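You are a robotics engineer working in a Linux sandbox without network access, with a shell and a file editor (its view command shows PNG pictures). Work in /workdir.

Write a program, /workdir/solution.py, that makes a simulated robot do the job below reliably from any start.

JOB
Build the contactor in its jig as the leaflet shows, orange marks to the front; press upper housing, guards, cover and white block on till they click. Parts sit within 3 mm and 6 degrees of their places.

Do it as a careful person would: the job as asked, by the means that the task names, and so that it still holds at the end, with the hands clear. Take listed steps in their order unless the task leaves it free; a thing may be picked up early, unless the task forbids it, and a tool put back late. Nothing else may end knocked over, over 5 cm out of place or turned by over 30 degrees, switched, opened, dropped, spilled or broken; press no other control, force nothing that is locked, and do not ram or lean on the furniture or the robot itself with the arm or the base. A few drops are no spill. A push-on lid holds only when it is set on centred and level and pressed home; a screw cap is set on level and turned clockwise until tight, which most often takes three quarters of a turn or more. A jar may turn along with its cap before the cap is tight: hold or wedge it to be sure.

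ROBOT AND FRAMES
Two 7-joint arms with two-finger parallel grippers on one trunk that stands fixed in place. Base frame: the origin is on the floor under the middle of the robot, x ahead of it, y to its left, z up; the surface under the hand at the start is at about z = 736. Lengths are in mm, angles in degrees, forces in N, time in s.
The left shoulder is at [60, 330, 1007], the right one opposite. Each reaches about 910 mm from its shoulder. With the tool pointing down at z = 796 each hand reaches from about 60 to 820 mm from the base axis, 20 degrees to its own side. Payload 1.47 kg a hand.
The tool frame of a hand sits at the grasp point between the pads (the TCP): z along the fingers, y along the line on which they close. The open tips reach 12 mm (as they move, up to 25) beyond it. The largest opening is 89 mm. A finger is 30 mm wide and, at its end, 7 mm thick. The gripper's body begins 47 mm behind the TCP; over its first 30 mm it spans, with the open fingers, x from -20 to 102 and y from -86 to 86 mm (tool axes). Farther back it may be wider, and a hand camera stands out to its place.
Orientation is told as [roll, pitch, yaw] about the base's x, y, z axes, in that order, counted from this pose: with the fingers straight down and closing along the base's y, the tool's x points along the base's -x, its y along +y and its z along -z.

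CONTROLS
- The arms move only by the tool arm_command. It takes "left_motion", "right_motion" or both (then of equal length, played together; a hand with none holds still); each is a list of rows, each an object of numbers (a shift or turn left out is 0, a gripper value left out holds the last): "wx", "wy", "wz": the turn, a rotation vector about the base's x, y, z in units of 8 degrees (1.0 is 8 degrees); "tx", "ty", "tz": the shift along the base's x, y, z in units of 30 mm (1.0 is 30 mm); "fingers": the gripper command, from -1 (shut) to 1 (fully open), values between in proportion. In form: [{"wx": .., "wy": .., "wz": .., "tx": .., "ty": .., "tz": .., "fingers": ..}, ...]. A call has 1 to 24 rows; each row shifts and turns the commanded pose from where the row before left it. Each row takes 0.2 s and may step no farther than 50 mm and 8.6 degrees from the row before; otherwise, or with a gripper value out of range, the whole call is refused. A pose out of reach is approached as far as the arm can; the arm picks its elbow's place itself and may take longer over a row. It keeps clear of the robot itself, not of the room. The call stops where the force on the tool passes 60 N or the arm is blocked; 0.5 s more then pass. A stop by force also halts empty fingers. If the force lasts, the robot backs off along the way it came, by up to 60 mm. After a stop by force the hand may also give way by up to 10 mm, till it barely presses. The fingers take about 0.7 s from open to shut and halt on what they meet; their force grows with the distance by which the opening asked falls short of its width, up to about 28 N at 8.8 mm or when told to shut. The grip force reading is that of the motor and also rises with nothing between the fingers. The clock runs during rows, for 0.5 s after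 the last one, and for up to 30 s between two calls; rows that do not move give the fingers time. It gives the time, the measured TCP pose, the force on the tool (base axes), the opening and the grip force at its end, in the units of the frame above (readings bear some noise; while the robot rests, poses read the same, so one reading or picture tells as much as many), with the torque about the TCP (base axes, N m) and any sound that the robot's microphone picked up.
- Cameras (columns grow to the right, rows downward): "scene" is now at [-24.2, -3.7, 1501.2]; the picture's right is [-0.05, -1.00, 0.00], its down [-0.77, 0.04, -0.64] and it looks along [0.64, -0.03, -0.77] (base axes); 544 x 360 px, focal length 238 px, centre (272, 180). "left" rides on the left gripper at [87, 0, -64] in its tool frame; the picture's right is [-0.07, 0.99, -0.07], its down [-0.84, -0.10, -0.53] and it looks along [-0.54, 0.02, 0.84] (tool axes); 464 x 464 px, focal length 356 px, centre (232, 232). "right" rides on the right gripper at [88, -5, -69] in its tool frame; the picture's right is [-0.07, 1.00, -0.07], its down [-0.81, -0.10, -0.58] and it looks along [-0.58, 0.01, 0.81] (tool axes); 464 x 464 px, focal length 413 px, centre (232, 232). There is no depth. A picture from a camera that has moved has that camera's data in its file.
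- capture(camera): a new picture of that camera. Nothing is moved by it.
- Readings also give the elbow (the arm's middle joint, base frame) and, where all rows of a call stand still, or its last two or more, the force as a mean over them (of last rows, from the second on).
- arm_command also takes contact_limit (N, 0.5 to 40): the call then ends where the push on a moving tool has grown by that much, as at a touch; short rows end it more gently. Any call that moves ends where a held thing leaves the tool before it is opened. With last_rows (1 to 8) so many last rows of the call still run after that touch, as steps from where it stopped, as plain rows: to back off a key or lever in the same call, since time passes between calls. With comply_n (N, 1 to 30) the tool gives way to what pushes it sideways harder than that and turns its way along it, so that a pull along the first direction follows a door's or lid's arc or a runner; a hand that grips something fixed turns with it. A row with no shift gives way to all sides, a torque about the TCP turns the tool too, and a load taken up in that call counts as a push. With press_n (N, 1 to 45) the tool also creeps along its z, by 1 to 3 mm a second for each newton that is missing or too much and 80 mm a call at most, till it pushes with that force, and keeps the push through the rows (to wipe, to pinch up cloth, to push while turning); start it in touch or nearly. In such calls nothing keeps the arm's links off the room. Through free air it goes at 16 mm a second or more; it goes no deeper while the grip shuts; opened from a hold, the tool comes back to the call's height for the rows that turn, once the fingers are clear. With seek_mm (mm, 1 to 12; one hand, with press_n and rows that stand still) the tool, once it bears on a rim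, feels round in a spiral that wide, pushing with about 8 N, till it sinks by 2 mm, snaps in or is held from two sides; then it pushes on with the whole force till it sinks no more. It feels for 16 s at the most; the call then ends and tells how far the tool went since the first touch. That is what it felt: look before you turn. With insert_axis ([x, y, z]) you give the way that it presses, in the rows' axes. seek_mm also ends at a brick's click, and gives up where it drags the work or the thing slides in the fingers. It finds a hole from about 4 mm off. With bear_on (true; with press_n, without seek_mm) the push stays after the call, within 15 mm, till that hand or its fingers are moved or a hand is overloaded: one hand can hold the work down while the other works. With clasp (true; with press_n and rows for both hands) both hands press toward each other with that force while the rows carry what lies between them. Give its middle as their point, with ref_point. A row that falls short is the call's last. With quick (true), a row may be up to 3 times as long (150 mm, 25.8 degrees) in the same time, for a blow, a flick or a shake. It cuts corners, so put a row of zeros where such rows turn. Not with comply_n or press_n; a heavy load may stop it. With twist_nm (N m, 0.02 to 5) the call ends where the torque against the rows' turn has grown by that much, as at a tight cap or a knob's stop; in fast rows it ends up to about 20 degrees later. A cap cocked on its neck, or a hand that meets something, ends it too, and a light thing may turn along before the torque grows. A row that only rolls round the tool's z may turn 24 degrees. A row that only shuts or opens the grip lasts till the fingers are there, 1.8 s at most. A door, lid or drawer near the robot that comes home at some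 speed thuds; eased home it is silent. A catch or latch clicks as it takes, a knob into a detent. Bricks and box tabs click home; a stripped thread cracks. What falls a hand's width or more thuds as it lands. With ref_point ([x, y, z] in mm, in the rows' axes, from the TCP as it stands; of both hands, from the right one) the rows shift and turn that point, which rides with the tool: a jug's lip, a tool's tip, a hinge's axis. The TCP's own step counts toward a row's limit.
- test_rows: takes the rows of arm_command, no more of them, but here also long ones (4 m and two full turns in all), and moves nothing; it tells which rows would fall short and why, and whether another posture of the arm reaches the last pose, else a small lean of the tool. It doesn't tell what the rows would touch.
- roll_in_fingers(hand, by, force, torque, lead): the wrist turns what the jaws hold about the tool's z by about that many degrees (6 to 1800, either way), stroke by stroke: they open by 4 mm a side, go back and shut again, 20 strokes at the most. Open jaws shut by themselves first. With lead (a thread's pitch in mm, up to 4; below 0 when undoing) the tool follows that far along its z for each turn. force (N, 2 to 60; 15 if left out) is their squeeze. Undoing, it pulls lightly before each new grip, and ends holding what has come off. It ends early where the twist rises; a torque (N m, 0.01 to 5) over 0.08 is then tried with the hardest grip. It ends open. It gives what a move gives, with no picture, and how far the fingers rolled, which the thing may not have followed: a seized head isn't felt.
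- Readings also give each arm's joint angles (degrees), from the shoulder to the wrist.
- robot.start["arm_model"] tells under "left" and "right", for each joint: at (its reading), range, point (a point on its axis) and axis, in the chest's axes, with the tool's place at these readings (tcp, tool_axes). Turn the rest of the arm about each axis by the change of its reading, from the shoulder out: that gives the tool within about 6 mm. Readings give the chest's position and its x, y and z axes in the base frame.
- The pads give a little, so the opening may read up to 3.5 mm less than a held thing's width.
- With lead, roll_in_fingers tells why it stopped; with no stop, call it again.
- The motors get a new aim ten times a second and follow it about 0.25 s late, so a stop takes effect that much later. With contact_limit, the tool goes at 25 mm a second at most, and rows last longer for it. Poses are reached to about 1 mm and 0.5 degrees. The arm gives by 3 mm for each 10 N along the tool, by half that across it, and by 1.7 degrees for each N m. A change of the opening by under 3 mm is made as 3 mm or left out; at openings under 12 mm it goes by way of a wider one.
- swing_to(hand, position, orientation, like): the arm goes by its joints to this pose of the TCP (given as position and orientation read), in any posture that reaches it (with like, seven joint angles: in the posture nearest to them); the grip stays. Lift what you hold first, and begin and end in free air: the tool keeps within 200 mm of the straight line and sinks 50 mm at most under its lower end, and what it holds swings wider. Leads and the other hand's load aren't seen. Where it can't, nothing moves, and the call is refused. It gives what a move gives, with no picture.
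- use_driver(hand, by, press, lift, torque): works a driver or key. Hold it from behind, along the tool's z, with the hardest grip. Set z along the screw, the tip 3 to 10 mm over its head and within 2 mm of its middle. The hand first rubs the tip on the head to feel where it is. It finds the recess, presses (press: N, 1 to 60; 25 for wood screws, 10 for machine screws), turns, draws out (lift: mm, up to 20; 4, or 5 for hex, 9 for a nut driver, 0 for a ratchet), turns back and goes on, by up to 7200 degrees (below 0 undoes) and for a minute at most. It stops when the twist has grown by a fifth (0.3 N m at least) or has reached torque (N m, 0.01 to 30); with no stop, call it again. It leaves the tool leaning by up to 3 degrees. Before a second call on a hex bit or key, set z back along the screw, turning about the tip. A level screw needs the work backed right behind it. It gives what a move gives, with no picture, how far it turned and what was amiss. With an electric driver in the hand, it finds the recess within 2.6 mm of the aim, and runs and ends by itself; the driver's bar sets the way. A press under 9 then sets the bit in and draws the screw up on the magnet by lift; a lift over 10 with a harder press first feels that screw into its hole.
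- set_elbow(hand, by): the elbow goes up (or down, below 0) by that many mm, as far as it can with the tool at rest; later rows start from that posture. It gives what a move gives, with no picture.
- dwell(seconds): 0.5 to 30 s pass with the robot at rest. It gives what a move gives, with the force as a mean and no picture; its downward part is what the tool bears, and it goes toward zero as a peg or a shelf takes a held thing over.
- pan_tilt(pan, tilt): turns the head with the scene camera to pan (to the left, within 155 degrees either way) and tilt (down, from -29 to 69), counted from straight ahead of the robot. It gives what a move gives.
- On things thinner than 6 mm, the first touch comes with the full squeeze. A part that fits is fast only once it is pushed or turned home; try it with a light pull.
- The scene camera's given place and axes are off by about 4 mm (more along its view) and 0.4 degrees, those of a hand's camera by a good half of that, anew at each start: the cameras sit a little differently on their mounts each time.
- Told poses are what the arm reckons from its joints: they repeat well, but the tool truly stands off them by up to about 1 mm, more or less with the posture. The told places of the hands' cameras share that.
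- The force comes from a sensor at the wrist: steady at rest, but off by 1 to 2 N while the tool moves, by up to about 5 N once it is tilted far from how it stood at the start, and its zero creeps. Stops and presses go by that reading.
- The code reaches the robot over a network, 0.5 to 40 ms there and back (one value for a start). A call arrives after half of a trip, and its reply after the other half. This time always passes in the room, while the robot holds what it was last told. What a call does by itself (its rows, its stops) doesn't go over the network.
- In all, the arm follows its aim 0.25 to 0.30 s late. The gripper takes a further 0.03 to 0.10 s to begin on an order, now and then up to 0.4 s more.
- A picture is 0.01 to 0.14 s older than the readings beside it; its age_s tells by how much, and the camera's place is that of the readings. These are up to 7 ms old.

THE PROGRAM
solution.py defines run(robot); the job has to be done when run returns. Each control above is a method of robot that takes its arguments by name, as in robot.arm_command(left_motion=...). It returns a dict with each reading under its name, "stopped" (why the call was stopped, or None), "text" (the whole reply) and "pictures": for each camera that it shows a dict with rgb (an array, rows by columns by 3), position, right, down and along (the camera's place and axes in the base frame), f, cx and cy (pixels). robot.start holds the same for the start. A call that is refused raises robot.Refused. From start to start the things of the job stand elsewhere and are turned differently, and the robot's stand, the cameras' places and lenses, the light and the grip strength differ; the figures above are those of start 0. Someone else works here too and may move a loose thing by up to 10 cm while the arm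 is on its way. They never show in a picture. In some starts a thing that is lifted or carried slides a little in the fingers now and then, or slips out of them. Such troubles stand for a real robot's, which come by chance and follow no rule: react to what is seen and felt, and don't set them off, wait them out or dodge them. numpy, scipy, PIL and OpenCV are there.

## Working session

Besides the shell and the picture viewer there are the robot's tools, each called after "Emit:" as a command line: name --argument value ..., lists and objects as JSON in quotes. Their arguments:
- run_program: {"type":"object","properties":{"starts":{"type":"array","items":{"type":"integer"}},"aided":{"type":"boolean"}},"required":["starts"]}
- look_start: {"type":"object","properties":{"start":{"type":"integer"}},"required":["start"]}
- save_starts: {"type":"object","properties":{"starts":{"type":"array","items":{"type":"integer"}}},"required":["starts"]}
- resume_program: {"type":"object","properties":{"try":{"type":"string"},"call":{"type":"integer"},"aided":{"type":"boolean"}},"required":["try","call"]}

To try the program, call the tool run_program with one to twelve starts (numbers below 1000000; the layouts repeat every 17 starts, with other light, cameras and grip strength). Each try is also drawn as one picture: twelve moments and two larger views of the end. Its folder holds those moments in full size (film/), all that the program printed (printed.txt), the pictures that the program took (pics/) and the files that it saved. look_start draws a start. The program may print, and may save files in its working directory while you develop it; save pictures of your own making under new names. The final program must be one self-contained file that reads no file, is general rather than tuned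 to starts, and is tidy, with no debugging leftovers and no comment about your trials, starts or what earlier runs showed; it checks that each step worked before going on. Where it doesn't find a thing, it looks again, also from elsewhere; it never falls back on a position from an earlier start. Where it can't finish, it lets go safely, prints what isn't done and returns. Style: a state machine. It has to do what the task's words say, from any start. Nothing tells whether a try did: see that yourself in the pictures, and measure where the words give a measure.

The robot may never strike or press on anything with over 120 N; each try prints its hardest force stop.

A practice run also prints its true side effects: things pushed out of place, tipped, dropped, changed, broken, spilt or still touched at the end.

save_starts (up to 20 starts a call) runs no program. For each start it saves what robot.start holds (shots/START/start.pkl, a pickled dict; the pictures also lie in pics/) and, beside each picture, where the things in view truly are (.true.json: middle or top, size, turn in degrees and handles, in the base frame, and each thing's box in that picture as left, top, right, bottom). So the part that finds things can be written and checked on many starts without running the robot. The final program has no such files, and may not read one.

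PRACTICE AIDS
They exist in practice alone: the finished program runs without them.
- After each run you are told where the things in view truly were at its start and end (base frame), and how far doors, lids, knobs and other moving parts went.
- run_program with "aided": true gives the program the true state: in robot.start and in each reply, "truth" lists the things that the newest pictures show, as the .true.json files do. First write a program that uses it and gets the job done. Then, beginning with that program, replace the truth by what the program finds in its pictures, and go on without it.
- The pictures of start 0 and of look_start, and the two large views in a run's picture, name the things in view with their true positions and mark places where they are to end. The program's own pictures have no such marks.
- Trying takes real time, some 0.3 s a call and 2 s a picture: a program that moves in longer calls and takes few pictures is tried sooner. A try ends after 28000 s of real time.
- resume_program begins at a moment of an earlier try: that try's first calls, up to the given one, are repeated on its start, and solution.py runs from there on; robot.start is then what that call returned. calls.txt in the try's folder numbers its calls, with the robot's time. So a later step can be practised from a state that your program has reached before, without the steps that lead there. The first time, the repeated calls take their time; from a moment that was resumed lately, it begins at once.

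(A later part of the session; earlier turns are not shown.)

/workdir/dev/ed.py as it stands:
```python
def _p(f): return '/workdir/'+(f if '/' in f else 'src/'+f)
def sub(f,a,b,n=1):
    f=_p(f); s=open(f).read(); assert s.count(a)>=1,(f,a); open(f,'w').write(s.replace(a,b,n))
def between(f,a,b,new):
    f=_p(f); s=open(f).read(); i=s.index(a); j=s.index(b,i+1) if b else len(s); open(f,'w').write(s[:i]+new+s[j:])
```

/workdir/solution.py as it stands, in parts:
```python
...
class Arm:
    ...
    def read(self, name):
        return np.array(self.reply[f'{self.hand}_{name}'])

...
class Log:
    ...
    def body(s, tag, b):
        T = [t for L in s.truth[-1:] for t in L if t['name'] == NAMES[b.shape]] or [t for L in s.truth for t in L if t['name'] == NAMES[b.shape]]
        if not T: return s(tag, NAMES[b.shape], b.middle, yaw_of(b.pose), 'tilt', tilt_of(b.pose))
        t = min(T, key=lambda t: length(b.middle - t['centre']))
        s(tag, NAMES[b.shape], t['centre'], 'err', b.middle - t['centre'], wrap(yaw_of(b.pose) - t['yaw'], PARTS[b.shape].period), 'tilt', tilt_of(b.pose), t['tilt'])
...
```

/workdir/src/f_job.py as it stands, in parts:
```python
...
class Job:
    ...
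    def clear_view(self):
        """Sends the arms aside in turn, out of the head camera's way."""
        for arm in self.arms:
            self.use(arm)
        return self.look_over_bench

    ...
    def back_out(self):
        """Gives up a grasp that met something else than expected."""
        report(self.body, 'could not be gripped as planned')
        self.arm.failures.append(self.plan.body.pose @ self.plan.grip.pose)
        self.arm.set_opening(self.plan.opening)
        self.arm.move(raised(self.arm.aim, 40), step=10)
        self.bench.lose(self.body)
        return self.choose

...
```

Emit:
run_program --starts '[175,176,177,178,179,180]' --aided true

```text
start 175: the program ran to its end; ended at 1012 s after 527 calls; force stops 0; side effects: none; picture: runs/029_start175/film.png
truly, at the start (base frame, mm): lower housing middle [540.0, -313.0, 759.0], turned 95.0 degrees; laminated core middle [632.0, -367.0, 761.0], turned 101.0 degrees; contactor coil middle [616.0, -290.0, 760.0], turned -151.0 degrees; return spring middle [656.0, -253.0, 769.0], turned 110.0 degrees; return spring middle [632.0, -187.0, 769.0], turned -62.0 degrees; armature middle [540.0, -212.0, 765.0], turned 143.0 degrees; contact bridge middle [538.0, 356.0, 754.0], turned -94.0 degrees; contact bridge middle [560.0, 303.0, 754.0], turned 49.0 degrees; contact bridge middle [552.0, 256.0, 754.0], turned 133.0 degrees; upper housing middle [689.0, 278.0, 773.0], turned 80.0 degrees; terminal guard middle [530.0, 185.0, 758.0], turned -44.0 degrees; terminal guard middle [599.0, 181.0, 758.0], turned 107.0 degrees; arc cover middle [671.0, 168.0, 765.0], turned 160.0 degrees; auxiliary block middle [619.0, 318.0, 759.0], turned 54.0 degrees; magnet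 parts tray middle [586.0, -282.0, 751.0], turned 88.0 degrees; top parts tray middle [612.0, 256.0, 748.0], turned -100.0 degrees
truly, at the end (base frame, mm): lower housing middle [624.0, -45.0, 764.0], turned -95.0 degrees; upper housing middle [624.0, -45.0, 794.0], turned -95.0 degrees; terminal guard middle [646.0, -47.0, 824.0], turned -96.0 degrees; terminal guard middle [601.0, -43.0, 824.0], turned 85.0 degrees; arc cover middle [624.0, -45.0, 831.0], turned -96.0 degrees; auxiliary block middle [624.0, -45.0, 857.0], turned -96.0 degrees
The spring has slipped out of the fingers.
The spring has slipped out of the fingers.
The guard has slipped out of the fingers.
The cover has slipped out of the fingers.

start 176: the program ran to its end; ended at 1554 s after 739 calls; force stops 0; side effects: none; picture: runs/029_start176/film.png
truly, at the start (base frame, mm): lower housing middle [401.0, -280.0, 763.0], turned 70.0 degrees; laminated core middle [520.0, -345.0, 765.0], turned -90.0 degrees; contactor coil middle [529.0, -281.0, 764.0], turned 102.0 degrees; return spring middle [562.0, -248.0, 774.0], turned -51.0 degrees; return spring middle [565.0, -217.0, 774.0], turned 74.0 degrees; armature middle [471.0, -171.0, 770.0], turned 19.0 degrees; contact bridge middle [566.0, 96.0, 757.0], turned 140.0 degrees; contact bridge middle [597.0, 115.0, 757.0], turned -150.0 degrees; contact bridge middle [587.0, 182.0, 757.0], turned -138.0 degrees; upper housing middle [483.0, 194.0, 777.0], turned -123.0 degrees; terminal guard middle [641.0, 243.0, 762.0], turned 18.0 degrees; terminal guard middle [606.0, 256.0, 762.0], turned 24.0 degrees; arc cover middle [520.0, 295.0, 769.0], turned -127.0 degrees; auxiliary block middle [554.0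, 148.0, 762.0], turned 83.0 degrees; magnet parts tray middle [495.0, -259.0, 754.0], turned 55.0 degrees; top parts tray middle [552.0, 204.0, 752.0], turned 63.0 degrees
truly, at the end (base frame, mm): lower housing middle [585.0, -44.0, 769.0], turned -97.0 degrees; upper housing middle [585.0, -44.0, 800.0], turned -98.0 degrees; terminal guard middle [561.0, -41.0, 832.0], turned -98.0 degrees; terminal guard middle [608.0, -47.0, 832.0], turned -98.0 degrees; arc cover middle [585.0, -44.0, 840.0], turned 82.0 degrees; auxiliary block middle [585.0, -44.0, 866.0], turned -98.0 degrees
The lower housing has slid in the fingers.
The core has slid in the fingers.
The coil has slipped out of the fingers.
The spring has slipped out of the fingers.
The spring is no longer where it was.
The spring has slipped out of the fingers.
The armature has slipped out of the fingers.
The contact bridge has slipped out of the fingers.
The contact bridge has slipped out of the fingers.
The contact bridge has slid in the fingers.
The guard has slipped out of the fingers.
The guard has slid in the fingers.
The guard has slipped out of the fingers.

start 177: the program ran to its end; ended at 1317 s after 654 calls; force stops 0; side effects: none; picture: runs/029_start177/film.png
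truly, at the start (base frame, mm): lower housing middle [728.0, -138.0, 756.0], turned 110.0 degrees; laminated core middle [619.0, -193.0, 758.0], turned 159.0 degrees; contactor coil middle [666.0, -224.0, 757.0], turned -36.0 degrees; armature middle [769.0, -228.0, 762.0], turned 136.0 degrees; contact bridge middle [444.0, 298.0, 751.0], turned 68.0 degrees; contact bridge middle [474.0, 231.0, 751.0], turned 17.0 degrees; contact bridge middle [498.0, 190.0, 751.0], turned -35.0 degrees; upper housing middle [587.0, 299.0, 770.0], turned -69.0 degrees; terminal guard middle [537.0, 156.0, 755.0], turned 92.0 degrees; terminal guard middle [564.0, 162.0, 755.0], turned -90.0 degrees; arc cover middle [652.0, 187.0, 762.0], turned -13.0 degrees; auxiliary block middle [521.0, 272.0, 756.0], turned 131.0 degrees; top parts tray middle [562.0, 235.0, 745.0], turned -64.0 degrees
truly, at the end (base frame, mm): lower housing middle [682.0, 46.0, 762.0], turned -76.0 degrees; upper housing middle [682.0, 46.0, 792.0], turned -76.0 degrees; terminal guard middle [660.0, 40.0, 823.0], turned 104.0 degrees; terminal guard middle [705.0, 52.0, 823.0], turned -76.0 degrees; arc cover middle [682.0, 46.0, 830.0], turned -76.0 degrees; auxiliary block middle [682.0, 46.0, 856.0], turned 104.0 degrees
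The core has slipped out of the fingers.
The spring has slipped out of the fingers.
The spring has slipped out of the fingers.
The contact bridge has slipped out of the fingers.
The contact bridge has slipped out of the fingers.
The cover has slipped out of the fingers.

start 178: the program ran to its end; ended at 1686 s after 786 calls; force stops 0; side effects: none; picture: runs/029_start178/film.png
truly, at the start (base frame, mm): lower housing middle [496.0, -374.0, 755.0], turned -82.0 degrees; laminated core middle [604.0, -347.0, 757.0], turned 41.0 degrees; contactor coil middle [575.0, -307.0, 756.0], turned -10.0 degrees; return spring middle [557.0, -262.0, 766.0], turned -63.0 degrees; return spring middle [546.0, -206.0, 766.0], turned 27.0 degrees; armature middle [458.0, -295.0, 761.0], turned -147.0 degrees; contact bridge middle [631.0, 83.0, 750.0], turned -43.0 degrees; contact bridge middle [648.0, 127.0, 750.0], turned -4.0 degrees; contact bridge middle [652.0, 206.0, 750.0], turned -86.0 degrees; upper housing middle [497.0, 170.0, 769.0], turned -107.0 degrees; terminal guard middle [652.0, 245.0, 754.0], turned -176.0 degrees; terminal guard middle [584.0, 268.0, 754.0], turned -155.0 degrees; arc cover middle [503.0, 283.0, 762.0], turned -124.0 degrees; auxiliary block middle [558.0, 155.0, 755.0], turned -1.0 degrees; magnet parts tray middle [528.0, -321.0, 747.0], turned 107.0 degrees; top parts tray middle [571.0, 205.0, 744.0], turned 80.0 degrees
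truly, at the end (base frame, mm): lower housing middle [615.0, -63.0, 761.0], turned -97.0 degrees; upper housing middle [615.0, -63.0, 791.0], turned -97.0 degrees; terminal guard middle [638.0, -66.0, 822.0], turned 83.0 degrees; terminal guard middle [592.0, -60.0, 822.0], turned 83.0 degrees; arc cover middle [615.0, -63.0, 830.0], turned 83.0 degrees; auxiliary block middle [615.0, -63.0, 856.0], turned -97.0 degrees; magnet parts tray middle [528.0, -321.0, 747.0], turned 107.0 degrees
The spring has slipped out of the fingers.
The spring has slipped out of the fingers.
The contact bridge has slipped out of the fingers.
The contact bridge could not be gripped as planned.
The contact bridge could not be gripped as planned.
The contact bridge could not be gripped as planned.
The contact bridge could not be gripped as planned.
The contact bridge could not be gripped as planned.
The contact bridge could not be gripped as planned.
The contact bridge has slid in the fingers.
The white block has slipped out of the fingers.

start 179: the program ran to its end; ended at 1010 s after 534 calls; force stops 0; side effects: none; picture: runs/029_start179/film.png
truly, at the start (base frame, mm): lower housing middle [622.0, -207.0, 749.0], turned 108.0 degrees; laminated core middle [545.0, -214.0, 751.0], turned 143.0 degrees; contactor coil middle [541.0, -302.0, 750.0], turned -82.0 degrees; return spring middle [581.0, -325.0, 760.0], turned 150.0 degrees; return spring middle [593.0, -373.0, 760.0], turned -157.0 degrees; armature middle [673.0, -352.0, 755.0], turned -87.0 degrees; contact bridge middle [404.0, 305.0, 743.0], turned 134.0 degrees; contact bridge middle [441.0, 280.0, 743.0], turned -43.0 degrees; contact bridge middle [424.0, 245.0, 743.0],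 turned 43.0 degrees; upper housing middle [545.0, 325.0, 762.0], turned -64.0 degrees; terminal guard middle [451.0, 183.0, 748.0], turned -37.0 degrees; terminal guard middle [520.0, 194.0, 748.0], turned -71.0 degrees; arc cover middle [585.0, 217.0, 755.0], turned -88.0 degrees; auxiliary block middle [491.0, 282.0, 748.0], turned 18.0 degrees; top parts tray middle [512.0, 249.0, 738.0], turned -79.0 degrees; magnet parts tray middle [609.0, -286.0, 740.0], turned -73.0 degrees
truly, at the end (base frame, mm): lower housing middle [603.0, -46.0, 754.0], turned -88.0 degrees; upper housing middle [603.0, -46.0, 784.0], turned -88.0 degrees; terminal guard middle [580.0, -47.0, 816.0], turned 92.0 degrees; terminal guard middle [626.0, -45.0, 816.0], turned -88.0 degrees; arc cover middle [603.0, -46.0, 823.0], turned 92.0 degrees; auxiliary block middle [603.0, -46.0, 849.0], turned -88.0 degrees
The coil has slipped out of the fingers.
The spring has slipped out of the fingers.
The spring has slipped out of the fingers.
The spring is no longer where it was.
The white block has slipped out of the fingers.

start 180: the program ran to its end; ended at 1233 s after 615 calls; force stops 0; side effects: none; picture: runs/029_start180/film.png
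truly, at the start (base frame, mm): lower housing middle [666.0, 369.0, 751.0], turned -69.0 degrees; laminated core middle [545.0, 371.0, 754.0], turned -74.0 degrees; contactor coil middle [578.0, 288.0, 753.0], turned 38.0 degrees; return spring middle [596.0, 254.0, 763.0], turned 58.0 degrees; return spring middle [566.0, 222.0, 763.0], turned 0.0 degrees; armature middle [715.0, 245.0, 758.0], turned -35.0 degrees; contact bridge middle [558.0, -122.0, 746.0], turned 167.0 degrees; contact bridge middle [570.0, -171.0, 746.0], turned 53.0 degrees; contact bridge middle [555.0, -223.0, 746.0], turned 27.0 degrees; upper housing middle [714.0, -164.0, 766.0], turned -92.0 degrees; terminal guard middle [587.0, -299.0, 751.0], turned -123.0 degrees; terminal guard middle [633.0, -296.0, 751.0], turned 91.0 degrees; arc cover middle [699.0, -303.0, 758.0], turned -39.0 degrees; auxiliary block middle [641.0, -183.0, 751.0], turned 48.0 degrees; top parts tray middle [649.0, -236.0, 741.0], turned -89.0 degrees
truly, at the end (base frame, mm): lower housing middle [609.0, 51.0, 757.0], turned -80.0 degrees; laminated core middle [609.0, 51.0, 764.0], turned -80.0 degrees; contactor coil middle [609.0, 51.0, 772.0], turned -80.0 degrees; return spring middle [615.0, 15.0, 772.0], turned 50.0 degrees; return spring middle [603.0, 86.0, 772.0], turned -57.0 degrees; armature middle [609.0, 50.0, 801.0], turned -80.0 degrees; contact bridge middle [613.0, 28.0, 816.0], turned 100.0 degrees; upper housing middle [609.0, 51.0, 788.0], turned -80.0 degrees; terminal guard middle [586.0, 47.0, 820.0], turned -80.0 degrees; arc cover middle [609.0, 51.0, 827.0], turned 100.0 degrees; auxiliary block middle [609.0, 51.0, 854.0], turned 100.0 degrees
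The lower housing is no longer where it was.
The coil has slipped out of the fingers.
The spring has slipped out of the fingers.
The spring has slipped out of the fingers.
The spring has slipped out of the fingers.
The guard has slipped out of the fingers.
The guard has slipped out of the fingers.
The white block has slid in the fingers.
```

```bash
cd /workdir && grep -h -A12 SABOTAGE runs/029_*/log.txt >/dev/null; for r in runs/029_*; do awk '/SABOTAGE/{f=1} f&&/^IDENT/{print $2,$3,$(NF-1),$NF; f=0}' $r/log.txt | tr '\n' '|'; echo; done; awk '/SABOTAGE [78]/,/insert/' runs/029_start178/log.txt | grep -Ev '^    #|^guide|^  guess' | cut -c1-140 | head -78
```

```text
return spring 88.65 90|return spring 90.99 90|terminal guard 0.80 0|arc cover 0.21 0|
return spring 88.38 90|return spring 74.62 75|contact bridge 1.72 0|terminal guard 0.28 0|
return spring 86.65 90|return spring 87.86 90|contact bridge 91.75 90|arc cover 0.56 0|
return spring 90.47 90|return spring 90.27 90|contact bridge 91.98 90|auxiliary block 89.16 90|
contactor coil 0.14 0|return spring 90.95 90|return spring 85.19 103|auxiliary block 25.84 26|
contactor coil 14.48 14|return spring 179.30 1|return spring 0.38 0|terminal guard 88.49 88|
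SABOTAGE 8 0 False
DROPPED [672.9 125.2 795.7] 14.00
===== 8 contact bridge 1
  flips 0.65/176/-0 0.40/61/-0
  flips 0.65/177/-0 0.40/61/-0
IDENT contact bridge [662.0, 132.0, 747.0] err [-0.   0.3  1.3] -22.37 tilt 91.98 90
===== 8 contact bridge 1
plan 1.8 grip 1.7 left 25.96 39.96 y0>0 True
close 0.67 contact bridge [631.0, 83.0, 750.0] err [-0.   0.6  1.2] -0.23 tilt 0.00 0
plan 1.8 grip 1.7 left 25.96 39.96 y0>0 True
hover 0.65 [ 0.2 -0.5 -0. ] [-0.5 -0.2  0.9]
grasp [-0.2 -0.2 -0.2]
grip 0.04
align 0.65 [-0.2  0.   0.1] [ 0.1 -0.1  0. ]
held contact bridge [615.0, -63.0, 846.0] err [-0.4  0.   0.6] -0.24 tilt 0.27 0
  lower [ 0.3 -0.   0.3]
insert 0 [-0.   0.4  0.3]
```

```bash
cd /workdir && awk '/===== 9 /,/insert/' runs/029_start178/log.txt | grep -Ev '^    #.*[0-9]\] $|^guide|^  guess|^  flips' | cut -c1-150 | head -78; awk '/SABOTAGE 4/,/insert/' runs/029_start179/log.txt | grep -Ev '^    #|^guide' | cut -c1-140 | head -30;  awk '/SABOTAGE 3/,/SABOTAGE 4/' runs/029_start176/log.txt | grep -Ev '^    #|^guide|^hover|^gr|^align|^held' | cut -c1-140 | head -30
```

```text
===== 9 contact bridge 0
plan 14.9 grip 3.7 left 25.96 39.96 y60>20 STOPOVER10
close 0.64 contact bridge [662.0, 132.0, 747.0] err [-0.2  0.4  1.4] -14.68 tilt 90.00 90
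plan 14.0 grip 3.7 left 25.96 39.96 y60>20 STOPOVER10
hover 0.75 [-0.7  0.6 -0. ] [-0.8  0.6 -0.5]
    #364 t728 l 5 ('contact_limit', 4) [645.  139.2 773. ] F [-0.4 -0.1 -0.1] w 40.50 j [ 20  48  -4 126  -5 -54   4] TOUCH
grasp [ 3.2 -0.5 -1.7]
===== 9 contact bridge 1
IDENT contact bridge [662.0, 132.0, 747.0] err [-0.1  0.5  1.4] 15.92 tilt 91.48 90
===== 9 contact bridge 1
plan 17.8 grip 3.7 right 25.96 39.96 y60>20 STOPOVER10
close 0.69 contact bridge [662.0, 132.0, 747.0] err [-0.1  0.4  1.3] 15.87 tilt 90.00 90
plan 17.1 grip 3.7 right 25.96 39.96 y60>20 STOPOVER10
hover 0.61 [-0.3  0.6 -0. ] [ 0.2  0.1 -1.1]
    #390 t795 r 5 ('contact_limit', 4) [643.9 138.8 772.4] F [ 0.1 -0.8  1.3] w 40.00 j [ 72  72 -38  65 -36  42 108] TOUCH
grasp [ 3.2 -0.4 -2.2]
===== 9 contact bridge 2
IDENT contact bridge [662.0, 132.0, 747.0] err [0.  0.3 1.3] 14.90 tilt 91.71 90
===== 9 contact bridge 2
plan 17.9 grip 3.7 left 25.96 39.96 y60>20 STOPOVER10
close 0.63 contact bridge [662.0, 132.0, 747.0] err [-0.1  0.6  1.3] 14.81 tilt 90.00 90
plan 17.2 grip 3.7 left 25.96 39.96 y60>20 STOPOVER10
hover 0.76 [-0.7  0.1 -0. ] [-0.5 -0.3  0.5]
    #414 t856 l 5 ('contact_limit', 4) [645.5 139.2 773.1] F [-0.5  0.   0.6] w 40.50 j [  6  49  12 126   0 -54 -10] TOUCH
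grasp [ 3.6 -0.6 -1.4]
===== 9 contact bridge 3
IDENT contact bridge [662.0, 132.0, 747.0] err [-0.   0.6  1.6] 15.52 tilt 91.73 90
===== 9 contact bridge 3
plan 20.8 grip 3.7 right 25.96 39.96 y60>20 STOPOVER10
close 0.66 contact bridge [662.0, 132.0, 747.0] err [0.  0.4 1.3] 15.50 tilt 90.00 90
plan 20.3 grip 3.7 right 25.96 39.96 y60>20 STOPOVER10
hover 0.81 [-0.4  0.3 -0. ] [ 0.8  0.  -0.7]
    #440 t924 r 5 ('contact_limit', 4) [644.3 139.4 772.2] F [ 0.1 -0.7  0.6] w 40.00 j [ 72  72 -38  66 -37  42 108] TOUCH
grasp [ 3.2 -1.1 -2. ]
===== 9 contact bridge 4
IDENT contact bridge [662.0, 132.0, 747.0] err [-0.   0.4  1.6] 19.80 tilt 91.67 90
===== 9 contact bridge 4
plan 26.9 grip 3.7 left 25.96 39.96 y60>20 STOPOVER10
close 0.63 contact bridge [662.0, 132.0, 747.0] err [-0.   0.7  1.5] 19.83 tilt 90.00 90
plan 25.9 grip 3.7 left 25.96 39.96 y60>20 STOPOVER10
hover 0.77 [-0.9 -0.  -0. ] [ 0.1 -0.4 -0.3]
    #464 t985 l 5 ('contact_limit', 4) [645. 139. 773.] F [-0.5  0.1  0.1] w 40.50 j [ 17  48   0 126  -4 -54   1] TOUCH
grasp [ 3.2 -0.1 -1.7]
===== 9 contact bridge 5
IDENT contact bridge [662.0, 132.0, 747.0] err [-0.   0.4  1.5] 18.38 tilt 91.33 90
===== 9 contact bridge 5
plan 29.8 grip 3.7 right 25.96 39.96 y60>20 STOPOVER10
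close 0.66 contact bridge [662.0, 132.0, 747.0] err [0.2 0.5 1.1] 18.30 tilt 90.00 90
plan 29.9 grip 3.7 right 25.96 39.96 y60>20 STOPOVER10
hover 0.83 [-0.5  0.3 -0. ] [ 0.3 -0.4  0.8]
    #490 t1053 r 5 ('contact_limit', 4) [644.8 138.7 772.3] F [ 0.3 -1.2  0.8] w 39.50 j [ 71  72 -37  65 -37  42 108] TOUCH
grasp [ 3.7 -0.5 -1.7]
===== 9 contact bridge 6
IDENT contact bridge [662.0, 132.0, 747.0] err [0.1 0.3 1.5] 15.16 tilt 91.71 90
===== 9 contact bridge 6
plan 36.0 grip 6.9 right 25.96 39.96 y20>60 STOPOVER10
close 0.73 contact bridge [662.0, 132.0, 747.0] err [0.  0.2 1.2] 15.66 tilt 90.00 90
plan 35.3 grip 6.9 right 25.96 39.96 y20>60 STOPOVER10
hover 0.82 [ 0.5  0.2 -0. ] [-0.1  0.2 -0. ]
grasp [-0.2 -0.  -0.1]
grip 0.04
align 0.70 [-0.7 -0.1  0.3] [-0.1  0.1 -0.2]
held contact bridge [626.0, 186.0, 783.0] err [ 0.6 -0.2  0.5] -0.09 tilt 9.71 10
    #523 t1133 r 18 ('contact_limit', 3) [605.7 174.9 768.3] F [ 0.1 -0.6  0.6] w 26.00 j [ 79  73 -51  95 -11 -29  64] TOUCH
set down [-0.2  0.2 -0.2]
===== 9 contact bridge 7
IDENT contact bridge [611.0, 178.0, 747.0] err [ 0.6 -0.1  1.1] 45.29 tilt 90.79 90
===== 9 contact bridge 7
plan 23.0 grip 4.2 left 25.96 39.96 y45>35 STOPOVER10
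close 0.61 contact bridge [611.0, 178.0, 747.0] err [ 0.3 -0.3  1.3] 45.39 tilt 90.00 90
plan 23.2 grip 4.2 left 25.96 39.96 y45>35 STOPOVER10
hover 0.74 [-0.1 -0.4 -0. ] [ 0.3  0.7 -0.2]
grasp [ 0.2  0.1 -0.9]
grip 0.04
align 0.69 [-1.1  0.1 -0.1] [-0.3  1.9  0.5]
held contact bridge [627.0, 187.0, 782.0] err [0.1 0.3 0.5] -0.21 tilt 11.30 10
    #553 t1214 l 18 ('contact_limit', 3) [626.4 210.4 772.7] F [-0.4  0.5 -1.2] w 26.00 j [ -5  38   7 102  44  50  59] TOUCH
set down [-0.3 -0.1  0.4]
SABOTAGE 4 0 False
DROPPED [ 619.2 -432.6  794.3] 0.00
===== 4 spring 1
  guess 0.46 return spring [611.0, -407.0, 746.0] err [ 0.5 -1.2 -3.6] -0.27 tilt 89.04 103
  flips 0.44/42/-0 0.44/43/-0
  flips 0.53/73/-6 0.54/77/-6
IDENT return spring [611.0, -407.0, 746.0] err [ 0.4 -1.9 -1.4] -12.33 tilt 85.19 103
===== 4 spring 1
plan 9.5 grip 5.0 right 10.33 24.33 y35>55 True
close 0.31 return spring [611.0, -407.0, 746.0] err [-0.6  0.  -4.1] -1.89 tilt 89.99 103
plan 9.7 grip 5.0 right 10.33 24.33 y35>55 True
hover 0.14 [-0.2 -0.5  0. ] [ 0.2 -0.8  0.8]
close 0.27 return spring [611.0, -407.0, 746.0] err [-0.7 -0.9 -4.2] -2.44 tilt 89.99 103
===== 4 spring 2
  guess 0.49 return spring [611.0, -407.0, 746.0] err [ 0.4  0.2 -4.8] 13.66 tilt 92.36 103
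  flips 0.40/27/-1 0.40/26/-1
  flips 0.53/60/-7 0.52/60/-7
  guess 0.46 return spring [611.0, -407.0, 746.0] err [ 1.4 -1.2 -4.4] 1.85 tilt 90.00 103
  flips 0.45/44/-0 0.45/44/-0
  flips 0.50/55/-4 0.50/55/-4
IDENT return spring [611.0, -407.0, 746.0] err [ 0.6 -1.8 -1.6] -0.47 tilt 85.04 103
===== 4 spring 2
plan 7.6 grip 3.1 right 10.33 24.33 y35>50 True
close 0.43 return spring [611.0, -407.0, 746.0] err [-0.8 -0.3 -0.5] 0.94 tilt 79.60 103
plan 6.9 grip 2.5 right 10.33 24.33 y35>45 True
hover 0.60 [0.4 0.9 0. ] [-0.6 -0.9  0.5]
grasp [ 0.7 -0.1 -0.6]
grip -0.73
align 0.24 [ 0.  -0.   0.2] [-0.1  0.8 -0.1]
held return spring [605.0, -81.0, 830.0] err [-1.   0.3  0.1] 8.19 tilt 0.22 178
SABOTAGE 3 0 False
DROPPED [ 594.6 -178.8  801.9] 0.00
===== 3 spring 1
  guess 0.07 return spring [579.0, -208.0, 756.0] err [14.8 26.8 19.2] 8.42 tilt 12.10 90
  guess 0.85 return spring [579.0, -208.0, 756.0] err [-0.5 -0.7 -0.9] -0.18 tilt 90.00 90
  flips 0.82/156/-2 0.82/156/-2
  flips 0.84/181/-2 0.84/183/-2
IDENT return spring [579.0, -208.0, 756.0] err [-1.3 -1.  -0.8] -1.82 tilt 88.38 90
===== 3 spring 1
plan 0.0 grip 0.0 right 10.67 24.67 y0>0 True
close 0.80 return spring [562.0, -248.0, 774.0] err [-0.6 -0.6 -0.6] -4.68 tilt 0.00 0
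plan 0.0 grip 0.0 right 10.67 24.67 y0>0 True
  lower [-0.3  0.6 -1.9]
insert 0 [-0.6 -0.3 -1.9]
built 0.75 return spring [590.0, -8.0, 784.0] err [-0.2 -1.1  0.2] -6.95 tilt 1.22 0
seated? [-0.1  0.3 -0.2] 1.22
===== 4 spring 0
plan 10.0 grip 5.5 right 10.67 24.67 y35>55 True
close 0.00 return spring [548.0, -203.0, 756.0] err [25.9  2.1  1.2] 1.34 tilt 90.00 90
===== 4 spring 1
  guess 0.00 return spring [548.0, -203.0, 756.0] err [25.6  1.5  0.7] 1.35 tilt 90.46 90
  guess 0.87 return spring [548.0, -203.0, 756.0] err [ 0.1 -1.4 -0.6] 0.69 tilt 90.00 90
  flips 0.81/143/-2 0.80/143/-2
  flips 0.77/131/-3 0.77/132/-3
IDENT return spring [548.0, -203.0, 756.0] err [-0.4 -0.5 -1.7] 1.01 tilt 90.00 90
===== 4 spring 1
plan 7.0 grip 2.2 right 10.67 24.67 y60>30 True
close 0.78 return spring [548.0, -203.0, 756.0] err [ 0.2 -1.4 -0.4] 0.38 tilt 90.00 90
plan 7.2 grip 2.2 right 10.67 24.67 y60>30 True
SABOTAGE 4 0 False
```

```bash
cd /workdir && python - <<'E'
exec(open('/workdir/dev/ed.py').read())
s=open('src/f_job.py').read()
a='''        self.arm.failures.append(self.plan.body.pose @ self.plan.grip.pose)
'''
if a in s: sub('f_job.py',a,'''        for arm in self.arms:
            arm.failures.append(self.plan.body.pose @ self.plan.grip.pose)
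''')
E
./build.sh final && grep -nE 'LOG|truth|sabot|open\(|#dev' solution.py; awk 'length>120' solution.py | wc -l; diff dev/final_026.py solution.py | grep -c '^[<>]'; diff dev/final_026.py solution.py | tail -62; cp solution.py dev/final_030.py; rm -rf dev/src_030; cp -r src dev/src_030
```

```text
1835 solution.py
0
63
331c335
<     Part('contact bridge', BRIDGE, 180, 7,
---
>     Part('contact bridge', BRIDGE, 180, 7, 3,
333c337
<     Part('guard', GUARD, 180, 6,
---
>     Part('guard', GUARD, 180, 6, 3,
335,338c339,344
<     Part('cover', COVER, 180, 16, [Hold(Y, (80, 36, 33.7), 33.7, 9), Hold(X, (80, 36, 33.7), 33.7, 18),
<                                    Hold(Z, (29.2, 23.2, 37.8), 37.8)], Press(X, 38, 33.7)),
<     Part('white block', AUXILIARY, 180, 5, [Hold(Y, (39.8, 29.8, 19), 24, 14), Hold(X, (39.8, 29.8, 19), 24, 14),
<                                             Hold(Z, (24, 18, 24), 24)], Press(X, 0, 24))]}
---
>     Part('cover', COVER, 180, 16, 4,
>          [Hold(Y, (80, 36, 33.7), 33.7, 9), Hold(X, (80, 36, 33.7), 33.7, 18), Hold(Z, (29.2, 23.2, 37.8), 37.8)],
>          Press(X, 38, 33.7)),
>     Part('white block', AUXILIARY, 180, 5, 2.5,
>          [Hold(Y, (39.8, 29.8, 19), 24, 14), Hold(X, (39.8, 29.8, 19), 24, 14), Hold(Z, (24, 18, 24), 24)],
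>          Press(X, 0, 24))]}
1335,1336c1341,1347
<     def recognise(self, views, guess):
<         """Tells which way up and round a guessed part lies. Returns it, or None if it is not there."""
---
>     def leaning(self, views, guess):
>         """Searches round a guess for the part at any slant. Returns its agreement and the part as it lies."""
>         places = grid(guess.shape, guess.middle + Z * 4, guess.shape.radius / 2, 9)
>         return locate(views, guess, tumbled(guess), places, beneath=self.things, rise=10, tilt=15, count=20)
> 
>     def readings(self, views, guess, least):
>         """The guess, fitted each way up and round, wherever it has room and more than the least agreement."""
1337a1349,1354
>         return [body for score, body in fits if score > least and self.has_room(self.settled(body))]
> 
>     def recognise(self, views, guess):
>         """Tells how a guessed part lies. Returns it, or None if it is not there."""
>         score, rival = self.leaning(views, guess)
>         bodies = self.readings(views, guess, 0.4) + (self.readings(views, rival, 0.5) if score > SEEN else [])
1339c1356
<                    for score, body in fits if score > 0.4 and self.has_room(self.settled(body))]
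---
>                    for body in bodies]
1357,1358c1374
<             places = grid(body.shape, flat[0][1].middle + Z * 4, body.shape.radius / 2, 9)
<             yield locate(views, body, tumbled(body), places, beneath=self.things, rise=10, tilt=15, count=20)
---
>             yield self.leaning(views, flat[0][1])
1469,1470c1485,1486
<         arm, lead, goal = self.arm, self.bench.step.part.lead, tool
<         arm.move(raised(tool, self.plan.target.lift), raised(tool, lead + 3), step=4, contact_limit=5)
---
>         arm, part, goal = self.arm, self.bench.step.part, tool
>         arm.move(raised(tool, self.plan.target.lift), raised(tool, part.lead + 3), step=4, contact_limit=5)
1486c1502
<         return length(miss[:2]) < 6 and miss[2] < max(min(3, lead / 2), lead - 12)
---
>         return length(miss[:2]) < 6 and miss[2] < part.leeway
1645c1661,1662
<         self.arm.failures.append(self.plan.body.pose @ self.plan.grip.pose)
---
>         for arm in self.arms:
>             arm.failures.append(self.plan.body.pose @ self.plan.grip.pose)
```

Emit:
run_program --starts '[1040,1041,1042,1043,1044,1045,1046,1047,1048,1049,1050,1051]'

```text
start 1040: the program ran to its end; ended at 679 s after 366 calls; force stops 0; side effects: none; picture: runs/030_start1040/film.png
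truly, at the start (base frame, mm): lower housing middle [599.0, -321.0, 757.0], turned -65.0 degrees; laminated core middle [698.0, -345.0, 759.0], turned 168.0 degrees; contactor coil middle [695.0, -270.0, 758.0], turned -19.0 degrees; return spring middle [715.0, -238.0, 768.0], turned 93.0 degrees; return spring middle [716.0, -171.0, 768.0], turned -143.0 degrees; armature middle [571.0, -227.0, 764.0], turned -159.0 degrees; upper housing middle [629.0, 128.0, 771.0], turned -79.0 degrees; terminal guard middle [682.0, 308.0, 756.0], turned 56.0 degrees; terminal guard middle [641.0, 260.0, 756.0], turned -66.0 degrees; arc cover middle [575.0, 234.0, 763.0], turned -57.0 degrees; auxiliary block middle [693.0, 152.0, 757.0], turned -108.0 degrees; magnet parts tray middle [650.0, -274.0, 749.0], turned 96.0 degrees
truly, at the end (base frame, mm): lower housing middle [639.0, -38.0, 763.0], turned -98.0 degrees; upper housing middle [639.0, -38.0, 794.0], turned -98.0 degrees; terminal guard middle [662.0, -42.0, 825.0], turned 82.0 degrees; terminal guard middle [616.0, -35.0, 825.0], turned -98.0 degrees; arc cover middle [639.0, -38.0, 832.0], turned 82.0 degrees; auxiliary block middle [639.0, -38.0, 859.0], turned 83.0 degrees

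start 1041: the program ran to its end; ended at 759 s after 403 calls; force stops 0; side effects: none; picture: runs/030_start1041/film.png
truly, at the start (base frame, mm): lower housing middle [663.0, 313.0, 750.0], turned -100.0 degrees; laminated core middle [553.0, 334.0, 753.0], turned 115.0 degrees; contactor coil middle [576.0, 252.0, 752.0], turned 56.0 degrees; return spring middle [576.0, 205.0, 762.0], turned -69.0 degrees; return spring middle [586.0, 181.0, 762.0], turned 159.0 degrees; armature middle [698.0, 192.0, 757.0], turned -88.0 degrees; upper housing middle [681.0, -143.0, 765.0], turned 111.0 degrees; terminal guard middle [619.0, -316.0, 749.0], turned -10.0 degrees; terminal guard middle [638.0, -289.0, 749.0], turned -10.0 degrees; arc cover middle [732.0, -258.0, 757.0], turned -48.0 degrees; auxiliary block middle [614.0, -155.0, 750.0], turned -79.0 degrees; magnet parts tray middle [630.0, 261.0, 742.0], turned -85.0 degrees
truly, at the end (base frame, mm): lower housing middle [643.0, 12.0, 756.0], turned -81.0 degrees; laminated core middle [644.0, 11.0, 762.0], turned 99.0 degrees; contactor coil middle [644.0, 11.0, 771.0], turned 99.0 degrees; return spring middle [649.0, -24.0, 771.0], turned -23.0 degrees; return spring middle [638.0, 48.0, 771.0], turned -18.0 degrees; armature middle [644.0, 12.0, 800.0], turned -81.0 degrees; contact bridge middle [648.0, -11.0, 816.0], turned 99.0 degrees; upper housing middle [643.0, 12.0, 787.0], turned -81.0 degrees; terminal guard middle [620.0, 8.0, 819.0], turned 99.0 degrees; arc cover middle [643.0, 12.0, 827.0], turned 99.0 degrees; auxiliary block middle [643.0, 12.0, 853.0], turned 99.0 degrees
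The core has slid in the fingers.
The guard has slid in the fingers.
The white block has slipped out of the fingers.

start 1042: the program ran to its end; ended at 736 s after 403 calls; force stops 0; side effects: none; picture: runs/030_start1042/film.png
truly, at the start (base frame, mm): lower housing middle [540.0, -313.0, 759.0], turned 95.0 degrees; laminated core middle [632.0, -367.0, 761.0], turned 101.0 degrees; contactor coil middle [616.0, -290.0, 760.0], turned -151.0 degrees; return spring middle [656.0, -253.0, 769.0], turned 110.0 degrees; return spring middle [632.0, -187.0, 769.0], turned -62.0 degrees; armature middle [540.0, -212.0, 765.0], turned 143.0 degrees; contact bridge middle [538.0, 356.0, 754.0], turned -94.0 degrees; contact bridge middle [560.0, 303.0, 754.0], turned 49.0 degrees; contact bridge middle [552.0, 256.0, 754.0], turned 133.0 degrees; upper housing middle [689.0, 278.0, 773.0], turned 80.0 degrees; terminal guard middle [530.0, 185.0, 758.0], turned -44.0 degrees; terminal guard middle [599.0, 181.0, 758.0], turned 107.0 degrees; arc cover middle [671.0, 168.0, 765.0], turned 160.0 degrees; auxiliary block middle [619.0, 318.0, 759.0], turned 54.0 degrees; top parts tray middle [612.0, 256.0, 748.0], turned -100.0 degrees; magnet parts tray middle [586.0, -282.0, 751.0], turned 88.0 degrees
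truly, at the end (base frame, mm): lower housing middle [624.0, -45.0, 764.0], turned -96.0 degrees; upper housing middle [624.0, -45.0, 794.0], turned -96.0 degrees; terminal guard middle [602.0, -43.0, 824.0], turned 84.0 degrees; terminal guard middle [647.0, -47.0, 824.0], turned 84.0 degrees; arc cover middle [624.0, -45.0, 831.0], turned -96.0 degrees; auxiliary block middle [624.0, -45.0, 857.0], turned -95.0 degrees
The contact bridge is no longer where it was.

start 1043: the program ran to its end; ended at 1139 s after 535 calls; force stops 0; side effects: none; picture: runs/030_start1043/film.png
truly, at the start (base frame, mm): lower housing middle [401.0, -280.0, 763.0], turned 70.0 degrees; laminated core middle [520.0, -345.0, 765.0], turned -90.0 degrees; contactor coil middle [529.0, -281.0, 764.0], turned 102.0 degrees; return spring middle [562.0, -248.0, 774.0], turned -51.0 degrees; return spring middle [565.0, -217.0, 774.0], turned 74.0 degrees; armature middle [471.0, -171.0, 770.0], turned 19.0 degrees; contact bridge middle [566.0, 96.0, 757.0], turned 140.0 degrees; contact bridge middle [597.0, 115.0, 757.0], turned -150.0 degrees; contact bridge middle [587.0, 182.0, 757.0], turned -138.0 degrees; upper housing middle [483.0, 194.0, 777.0], turned -123.0 degrees; terminal guard middle [641.0, 243.0, 762.0], turned 18.0 degrees; terminal guard middle [606.0, 256.0, 762.0], turned 24.0 degrees; arc cover middle [520.0, 295.0, 769.0], turned -127.0 degrees; auxiliary block middle [554.0, 148.0, 762.0], turned 83.0 degrees; top parts tray middle [552.0, 204.0, 752.0], turned 63.0 degrees; magnet parts tray middle [495.0, -259.0, 754.0], turned 55.0 degrees
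truly, at the end (base frame, mm): lower housing middle [585.0, -44.0, 769.0], turned -97.0 degrees; upper housing middle [585.0, -44.0, 800.0], turned -97.0 degrees; terminal guard middle [608.0, -47.0, 832.0], turned -97.0 degrees; terminal guard middle [561.0, -41.0, 832.0], turned -97.0 degrees; arc cover middle [585.0, -44.0, 840.0], turned -97.0 degrees; auxiliary block middle [585.0, -44.0, 866.0], turned -96.0 degrees
The armature has slipped out of the fingers.
The upper housing has slipped out of the fingers.
The guard has slid in the fingers.
The cover has slipped out of the fingers.
The cover has slipped out of the fingers.

start 1044: the program ran to its end; ended at 781 s after 414 calls; force stops 0; side effects: none; picture: runs/030_start1044/film.png
truly, at the start (base frame, mm): lower housing middle [728.0, -138.0, 756.0], turned 110.0 degrees; laminated core middle [619.0, -193.0, 758.0], turned 159.0 degrees; contactor coil middle [666.0, -224.0, 757.0], turned -36.0 degrees; armature middle [769.0, -228.0, 762.0], turned 136.0 degrees; contact bridge middle [444.0, 298.0, 751.0], turned 68.0 degrees; contact bridge middle [474.0, 231.0, 751.0], turned 17.0 degrees; contact bridge middle [498.0, 190.0, 751.0], turned -35.0 degrees; upper housing middle [587.0, 299.0, 770.0], turned -69.0 degrees; terminal guard middle [537.0, 156.0, 755.0], turned 92.0 degrees; terminal guard middle [564.0, 162.0, 755.0], turned -90.0 degrees; arc cover middle [652.0, 187.0, 762.0], turned -13.0 degrees; auxiliary block middle [521.0, 272.0, 756.0], turned 131.0 degrees; top parts tray middle [562.0, 235.0, 745.0], turned -64.0 degrees
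truly, at the end (base frame, mm): lower housing middle [682.0, 46.0, 762.0], turned -76.0 degrees; upper housing middle [682.0, 46.0, 792.0], turned -76.0 degrees; terminal guard middle [660.0, 40.0, 823.0], turned 104.0 degrees; terminal guard middle [705.0, 51.0, 823.0], turned -76.0 degrees; arc cover middle [682.0, 46.0, 830.0], turned -76.0 degrees; auxiliary block middle [682.0, 46.0, 856.0], turned 104.0 degrees
The guard has slid in the fingers.
The white block is no longer where it was.

start 1045: the program ran to its end; ended at 900 s after 455 calls; force stops 0; side effects: none; picture: runs/030_start1045/film.png
truly, at the start (base frame, mm): lower housing middle [496.0, -374.0, 755.0], turned -82.0 degrees; laminated core middle [604.0, -347.0, 757.0], turned 41.0 degrees; contactor coil middle [575.0, -307.0, 756.0], turned -10.0 degrees; return spring middle [557.0, -262.0, 766.0], turned -63.0 degrees; return spring middle [546.0, -206.0, 766.0], turned 27.0 degrees; armature middle [458.0, -295.0, 761.0], turned -147.0 degrees; contact bridge middle [631.0, 83.0, 750.0], turned -43.0 degrees; contact bridge middle [648.0, 127.0, 750.0], turned -4.0 degrees; contact bridge middle [652.0, 206.0, 750.0], turned -86.0 degrees; upper housing middle [497.0, 170.0, 769.0], turned -107.0 degrees; terminal guard middle [652.0, 245.0, 754.0], turned -176.0 degrees; terminal guard middle [584.0, 268.0, 754.0], turned -155.0 degrees; arc cover middle [503.0, 283.0, 762.0], turned -124.0 degrees; auxiliary block middle [558.0, 155.0, 755.0], turned -1.0 degrees; magnet parts tray middle [528.0, -321.0, 747.0], turned 107.0 degrees; top parts tray middle [571.0, 205.0, 744.0], turned 80.0 degrees
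truly, at the end (base frame, mm): lower housing middle [615.0, -63.0, 761.0], turned -97.0 degrees; upper housing middle [615.0, -63.0, 791.0], turned -97.0 degrees; terminal guard middle [638.0, -66.0, 822.0], turned 83.0 degrees; terminal guard middle [592.0, -60.0, 822.0], turned 83.0 degrees; arc cover middle [615.0, -63.0, 830.0], turned 83.0 degrees; auxiliary block middle [615.0, -63.0, 856.0], turned 83.0 degrees; magnet parts tray middle [528.0, -321.0, 747.0], turned 107.0 degrees
The armature has slipped out of the fingers.

start 1046: the program ran to its end; ended at 1027 s after 528 calls; force stops 0; side effects: none; picture: runs/030_start1046/film.png
truly, at the start (base frame, mm): lower housing middle [622.0, -207.0, 749.0], turned 108.0 degrees; laminated core middle [545.0, -214.0, 751.0], turned 143.0 degrees; contactor coil middle [541.0, -302.0, 750.0], turned -82.0 degrees; return spring middle [581.0, -325.0, 760.0], turned 150.0 degrees; return spring middle [593.0, -373.0, 760.0], turned -157.0 degrees; armature middle [673.0, -352.0, 755.0], turned -87.0 degrees; contact bridge middle [404.0, 305.0, 743.0], turned 134.0 degrees; contact bridge middle [441.0, 280.0, 743.0], turned -43.0 degrees; contact bridge middle [424.0, 245.0, 743.0], turned 43.0 degrees; upper housing middle [545.0, 325.0, 762.0], turned -64.0 degrees; terminal guard middle [451.0, 183.0, 748.0], turned -37.0 degrees; terminal guard middle [520.0, 194.0, 748.0], turned -71.0 degrees; arc cover middle [585.0, 217.0, 755.0], turned -88.0 degrees; auxiliary block middle [491.0, 282.0, 748.0], turned 18.0 degrees; top parts tray middle [512.0, 249.0, 738.0], turned -79.0 degrees; magnet parts tray middle [609.0, -286.0, 740.0], turned -73.0 degrees
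truly, at the end (base frame, mm): lower housing middle [603.0, -46.0, 754.0], turned -88.0 degrees; upper housing middle [603.0, -46.0, 784.0], turned -88.0 degrees; terminal guard middle [580.0, -47.0, 816.0], turned 92.0 degrees; terminal guard middle [626.0, -46.0, 816.0], turned -88.0 degrees; arc cover middle [603.0, -46.0, 823.0], turned 92.0 degrees; auxiliary block middle [603.0, -46.0, 849.0], turned -88.0 degrees
The lower housing has slipped out of the fingers.
The contact bridge has slipped out of the fingers.
The contact bridge is no longer where it was.

start 1047: the program ran to its end; ended at 763 s after 404 calls; force stops 0; side effects: none; picture: runs/030_start1047/film.png
truly, at the start (base frame, mm): lower housing middle [666.0, 369.0, 751.0], turned -69.0 degrees; laminated core middle [545.0, 371.0, 754.0], turned -74.0 degrees; contactor coil middle [578.0, 288.0, 753.0], turned 38.0 degrees; return spring middle [596.0, 254.0, 763.0], turned 58.0 degrees; return spring middle [566.0, 222.0, 763.0], turned 0.0 degrees; armature middle [715.0, 245.0, 758.0], turned -35.0 degrees; contact bridge middle [558.0, -122.0, 746.0], turned 167.0 degrees; contact bridge middle [570.0, -171.0, 746.0], turned 53.0 degrees; contact bridge middle [555.0, -223.0, 746.0], turned 27.0 degrees; upper housing middle [714.0, -164.0, 766.0], turned -92.0 degrees; terminal guard middle [587.0, -299.0, 751.0], turned -123.0 degrees; terminal guard middle [633.0, -296.0, 751.0], turned 91.0 degrees; arc cover middle [699.0, -303.0, 758.0], turned -39.0 degrees; auxiliary block middle [641.0, -183.0, 751.0], turned 48.0 degrees; magnet parts tray middle [633.0, 311.0, 743.0], turned -75.0 degrees
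truly, at the end (base frame, mm): lower housing middle [609.0, 51.0, 757.0], turned -80.0 degrees; laminated core middle [610.0, 50.0, 764.0], turned -80.0 degrees; contactor coil middle [610.0, 50.0, 772.0], turned -81.0 degrees; return spring middle [604.0, 86.0, 772.0], turned 135.0 degrees; return spring middle [615.0, 15.0, 772.0], turned -106.0 degrees; armature middle [610.0, 50.0, 801.0], turned -81.0 degrees; contact bridge middle [614.0, 27.0, 816.0], turned -81.0 degrees; upper housing middle [609.0, 51.0, 788.0], turned -81.0 degrees; terminal guard middle [586.0, 47.0, 820.0], turned 99.0 degrees; arc cover middle [609.0, 51.0, 827.0], turned 99.0 degrees; auxiliary block middle [609.0, 51.0, 854.0], turned 100.0 degrees
The lower housing is no longer where it was.

start 1048: the program ran to its end; ended at 970 s after 489 calls; force stops 0; side effects: none; picture: runs/030_start1048/film.png
truly, at the start (base frame, mm): lower housing middle [599.0, -277.0, 761.0], turned -81.0 degrees; laminated core middle [704.0, -320.0, 764.0], turned 126.0 degrees; contactor coil middle [681.0, -247.0, 763.0], turned 98.0 degrees; return spring middle [689.0, -205.0, 772.0], turned -154.0 degrees; return spring middle [674.0, -158.0, 772.0], turned -116.0 degrees; armature middle [563.0, -195.0, 768.0], turned -135.0 degrees; contact bridge middle [689.0, 231.0, 756.0], turned -54.0 degrees; contact bridge middle [648.0, 297.0, 756.0], turned -4.0 degrees; contact bridge middle [657.0, 351.0, 756.0], turned -170.0 degrees; upper housing middle [540.0, 253.0, 775.0], turned -79.0 degrees; terminal guard middle [589.0, 413.0, 761.0], turned -65.0 degrees; terminal guard middle [573.0, 377.0, 761.0], turned -51.0 degrees; arc cover middle [493.0,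 348.0, 767.0], turned -49.0 degrees; auxiliary block middle [605.0, 284.0, 761.0], turned -116.0 degrees; top parts tray middle [582.0, 315.0, 751.0], turned 115.0 degrees
truly, at the end (base frame, mm): lower housing middle [643.0, 35.0, 767.0], turned -79.0 degrees; upper housing middle [643.0, 35.0, 796.0], turned -79.0 degrees; terminal guard middle [665.0, 39.0, 826.0], turned -79.0 degrees; terminal guard middle [621.0, 30.0, 826.0], turned -79.0 degrees; arc cover middle [643.0, 35.0, 833.0], turned -79.0 degrees; auxiliary block middle [643.0, 35.0, 858.0], turned 100.0 degrees; top parts tray middle [582.0, 315.0, 751.0], turned 115.0 degrees
The coil has slipped out of the fingers.
The white block is no longer where it was.
The white block has slipped out of the fingers.

start 1049: the program ran to its end; ended at 787 s after 414 calls; force stops 0; side effects: none; picture: runs/030_start1049/film.png
truly, at the start (base frame, mm): lower housing middle [575.0, -296.0, 765.0], turned -103.0 degrees; laminated core middle [683.0, -357.0, 768.0], turned -179.0 degrees; contactor coil middle [677.0, -264.0, 767.0], turned -99.0 degrees; return spring middle [701.0, -213.0, 776.0], turned 146.0 degrees; return spring middle [694.0, -191.0, 776.0], turned 153.0 degrees; armature middle [596.0, -192.0, 772.0], turned 35.0 degrees; contact bridge middle [649.0, 225.0, 760.0], turned -51.0 degrees; contact bridge middle [677.0, 275.0, 760.0], turned -16.0 degrees; contact bridge middle [670.0, 312.0, 760.0], turned 148.0 degrees; upper housing middle [546.0, 236.0, 779.0], turned -78.0 degrees; terminal guard middle [645.0, 373.0, 764.0], turned -36.0 degrees; terminal guard middle [607.0, 360.0, 764.0], turned -19.0 degrees; arc cover middle [517.0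, 367.0, 771.0], turned -66.0 degrees; auxiliary block middle [602.0, 269.0, 765.0], turned -83.0 degrees; magnet parts tray middle [644.0, -249.0, 757.0], turned 74.0 degrees; top parts tray middle [592.0, 303.0, 754.0], turned 102.0 degrees
truly, at the end (base frame, mm): lower housing middle [590.0, 21.0, 771.0], turned -85.0 degrees; upper housing middle [590.0, 21.0, 802.0], turned -85.0 degrees; terminal guard middle [567.0, 19.0, 833.0], turned -85.0 degrees; terminal guard middle [613.0, 23.0, 833.0], turned 95.0 degrees; arc cover middle [590.0, 21.0, 841.0], turned -85.0 degrees; auxiliary block middle [590.0, 21.0, 867.0], turned -85.0 degrees; top parts tray middle [592.0, 303.0, 754.0], turned 102.0 degrees
The lower housing has slid in the fingers.
The white block has slipped out of the fingers.

start 1050: the program ran to its end; ended at 701 s after 397 calls; force stops 0; side effects: none; picture: runs/030_start1050/film.png
truly, at the start (base frame, mm): lower housing middle [608.0, -267.0, 757.0], turned 68.0 degrees; laminated core middle [689.0, -323.0, 760.0], turned 154.0 degrees; contactor coil middle [698.0, -276.0, 759.0], turned -44.0 degrees; armature middle [626.0, -188.0, 764.0], turned 150.0 degrees; contact bridge middle [655.0, 149.0, 753.0], turned 156.0 degrees; contact bridge middle [664.0, 195.0, 753.0], turned 122.0 degrees; contact bridge middle [663.0, 242.0, 753.0], turned 135.0 degrees; upper housing middle [546.0, 168.0, 772.0], turned -53.0 degrees; terminal guard middle [641.0, 320.0, 757.0], turned 40.0 degrees; terminal guard middle [579.0, 300.0, 757.0], turned -85.0 degrees; arc cover middle [510.0, 279.0, 764.0], turned -54.0 degrees; auxiliary block middle [612.0, 214.0, 757.0], turned 137.0 degrees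; top parts tray middle [587.0, 249.0, 747.0], turned 102.0 degrees
truly, at the end (base frame, mm): lower housing middle [676.0, 26.0, 763.0], turned -80.0 degrees; upper housing middle [676.0, 26.0, 793.0], turned -80.0 degrees; terminal guard middle [698.0, 30.0, 824.0], turned 100.0 degrees; terminal guard middle [653.0, 22.0, 824.0], turned -80.0 degrees; arc cover middle [676.0, 26.0, 831.0], turned -80.0 degrees; auxiliary block middle [676.0, 26.0, 857.0], turned 101.0 degrees

start 1051: the program ran to its end; ended at 766 s after 411 calls; force stops 0; side effects: none; picture: runs/030_start1051/film.png
truly, at the start (base frame, mm): lower housing middle [639.0, 360.0, 748.0], turned -101.0 degrees; laminated core middle [509.0, 353.0, 751.0], turned -147.0 degrees; contactor coil middle [554.0, 316.0, 750.0], turned 158.0 degrees; return spring middle [539.0, 281.0, 759.0], turned 34.0 degrees; return spring middle [551.0, 204.0, 759.0], turned -126.0 degrees; armature middle [662.0, 236.0, 755.0], turned 3.0 degrees; contact bridge middle [529.0, -157.0, 743.0], turned -53.0 degrees; contact bridge middle [538.0, -192.0, 743.0], turned 21.0 degrees; contact bridge middle [535.0, -233.0, 743.0], turned 80.0 degrees; upper housing middle [660.0, -219.0, 763.0], turned 74.0 degrees; terminal guard middle [505.0, -320.0, 748.0], turned -115.0 degrees; terminal guard middle [556.0, -318.0, 748.0], turned 101.0 degrees; arc cover middle [613.0, -327.0, 755.0], turned -116.0 degrees; auxiliary block middle [583.0, -197.0, 748.0], turned -39.0 degrees; top parts tray middle [572.0, -267.0, 738.0], turned -110.0 degrees; magnet parts tray middle [595.0, 305.0, 740.0], turned -76.0 degrees
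truly, at the end (base frame, mm): lower housing middle [632.0, 1.0, 754.0], turned -86.0 degrees; laminated core middle [632.0, 1.0, 760.0], turned -86.0 degrees; contactor coil middle [632.0, 0.0, 769.0], turned -86.0 degrees; return spring middle [635.0, -35.0, 769.0], turned -85.0 degrees; return spring middle [629.0, 35.0, 769.0], turned -151.0 degrees; armature middle [632.0, 0.0, 797.0], turned 94.0 degrees; contact bridge middle [632.0, 0.0, 812.0], turned 95.0 degrees; contact bridge middle [633.0, -23.0, 812.0], turned 94.0 degrees; upper housing middle [632.0, 1.0, 784.0], turned -86.0 degrees; terminal guard middle [609.0, -1.0, 815.0], turned -86.0 degrees; arc cover middle [632.0, 1.0, 822.0], turned 94.0 degrees; auxiliary block middle [632.0, 1.0, 848.0], turned 94.0 degrees
```

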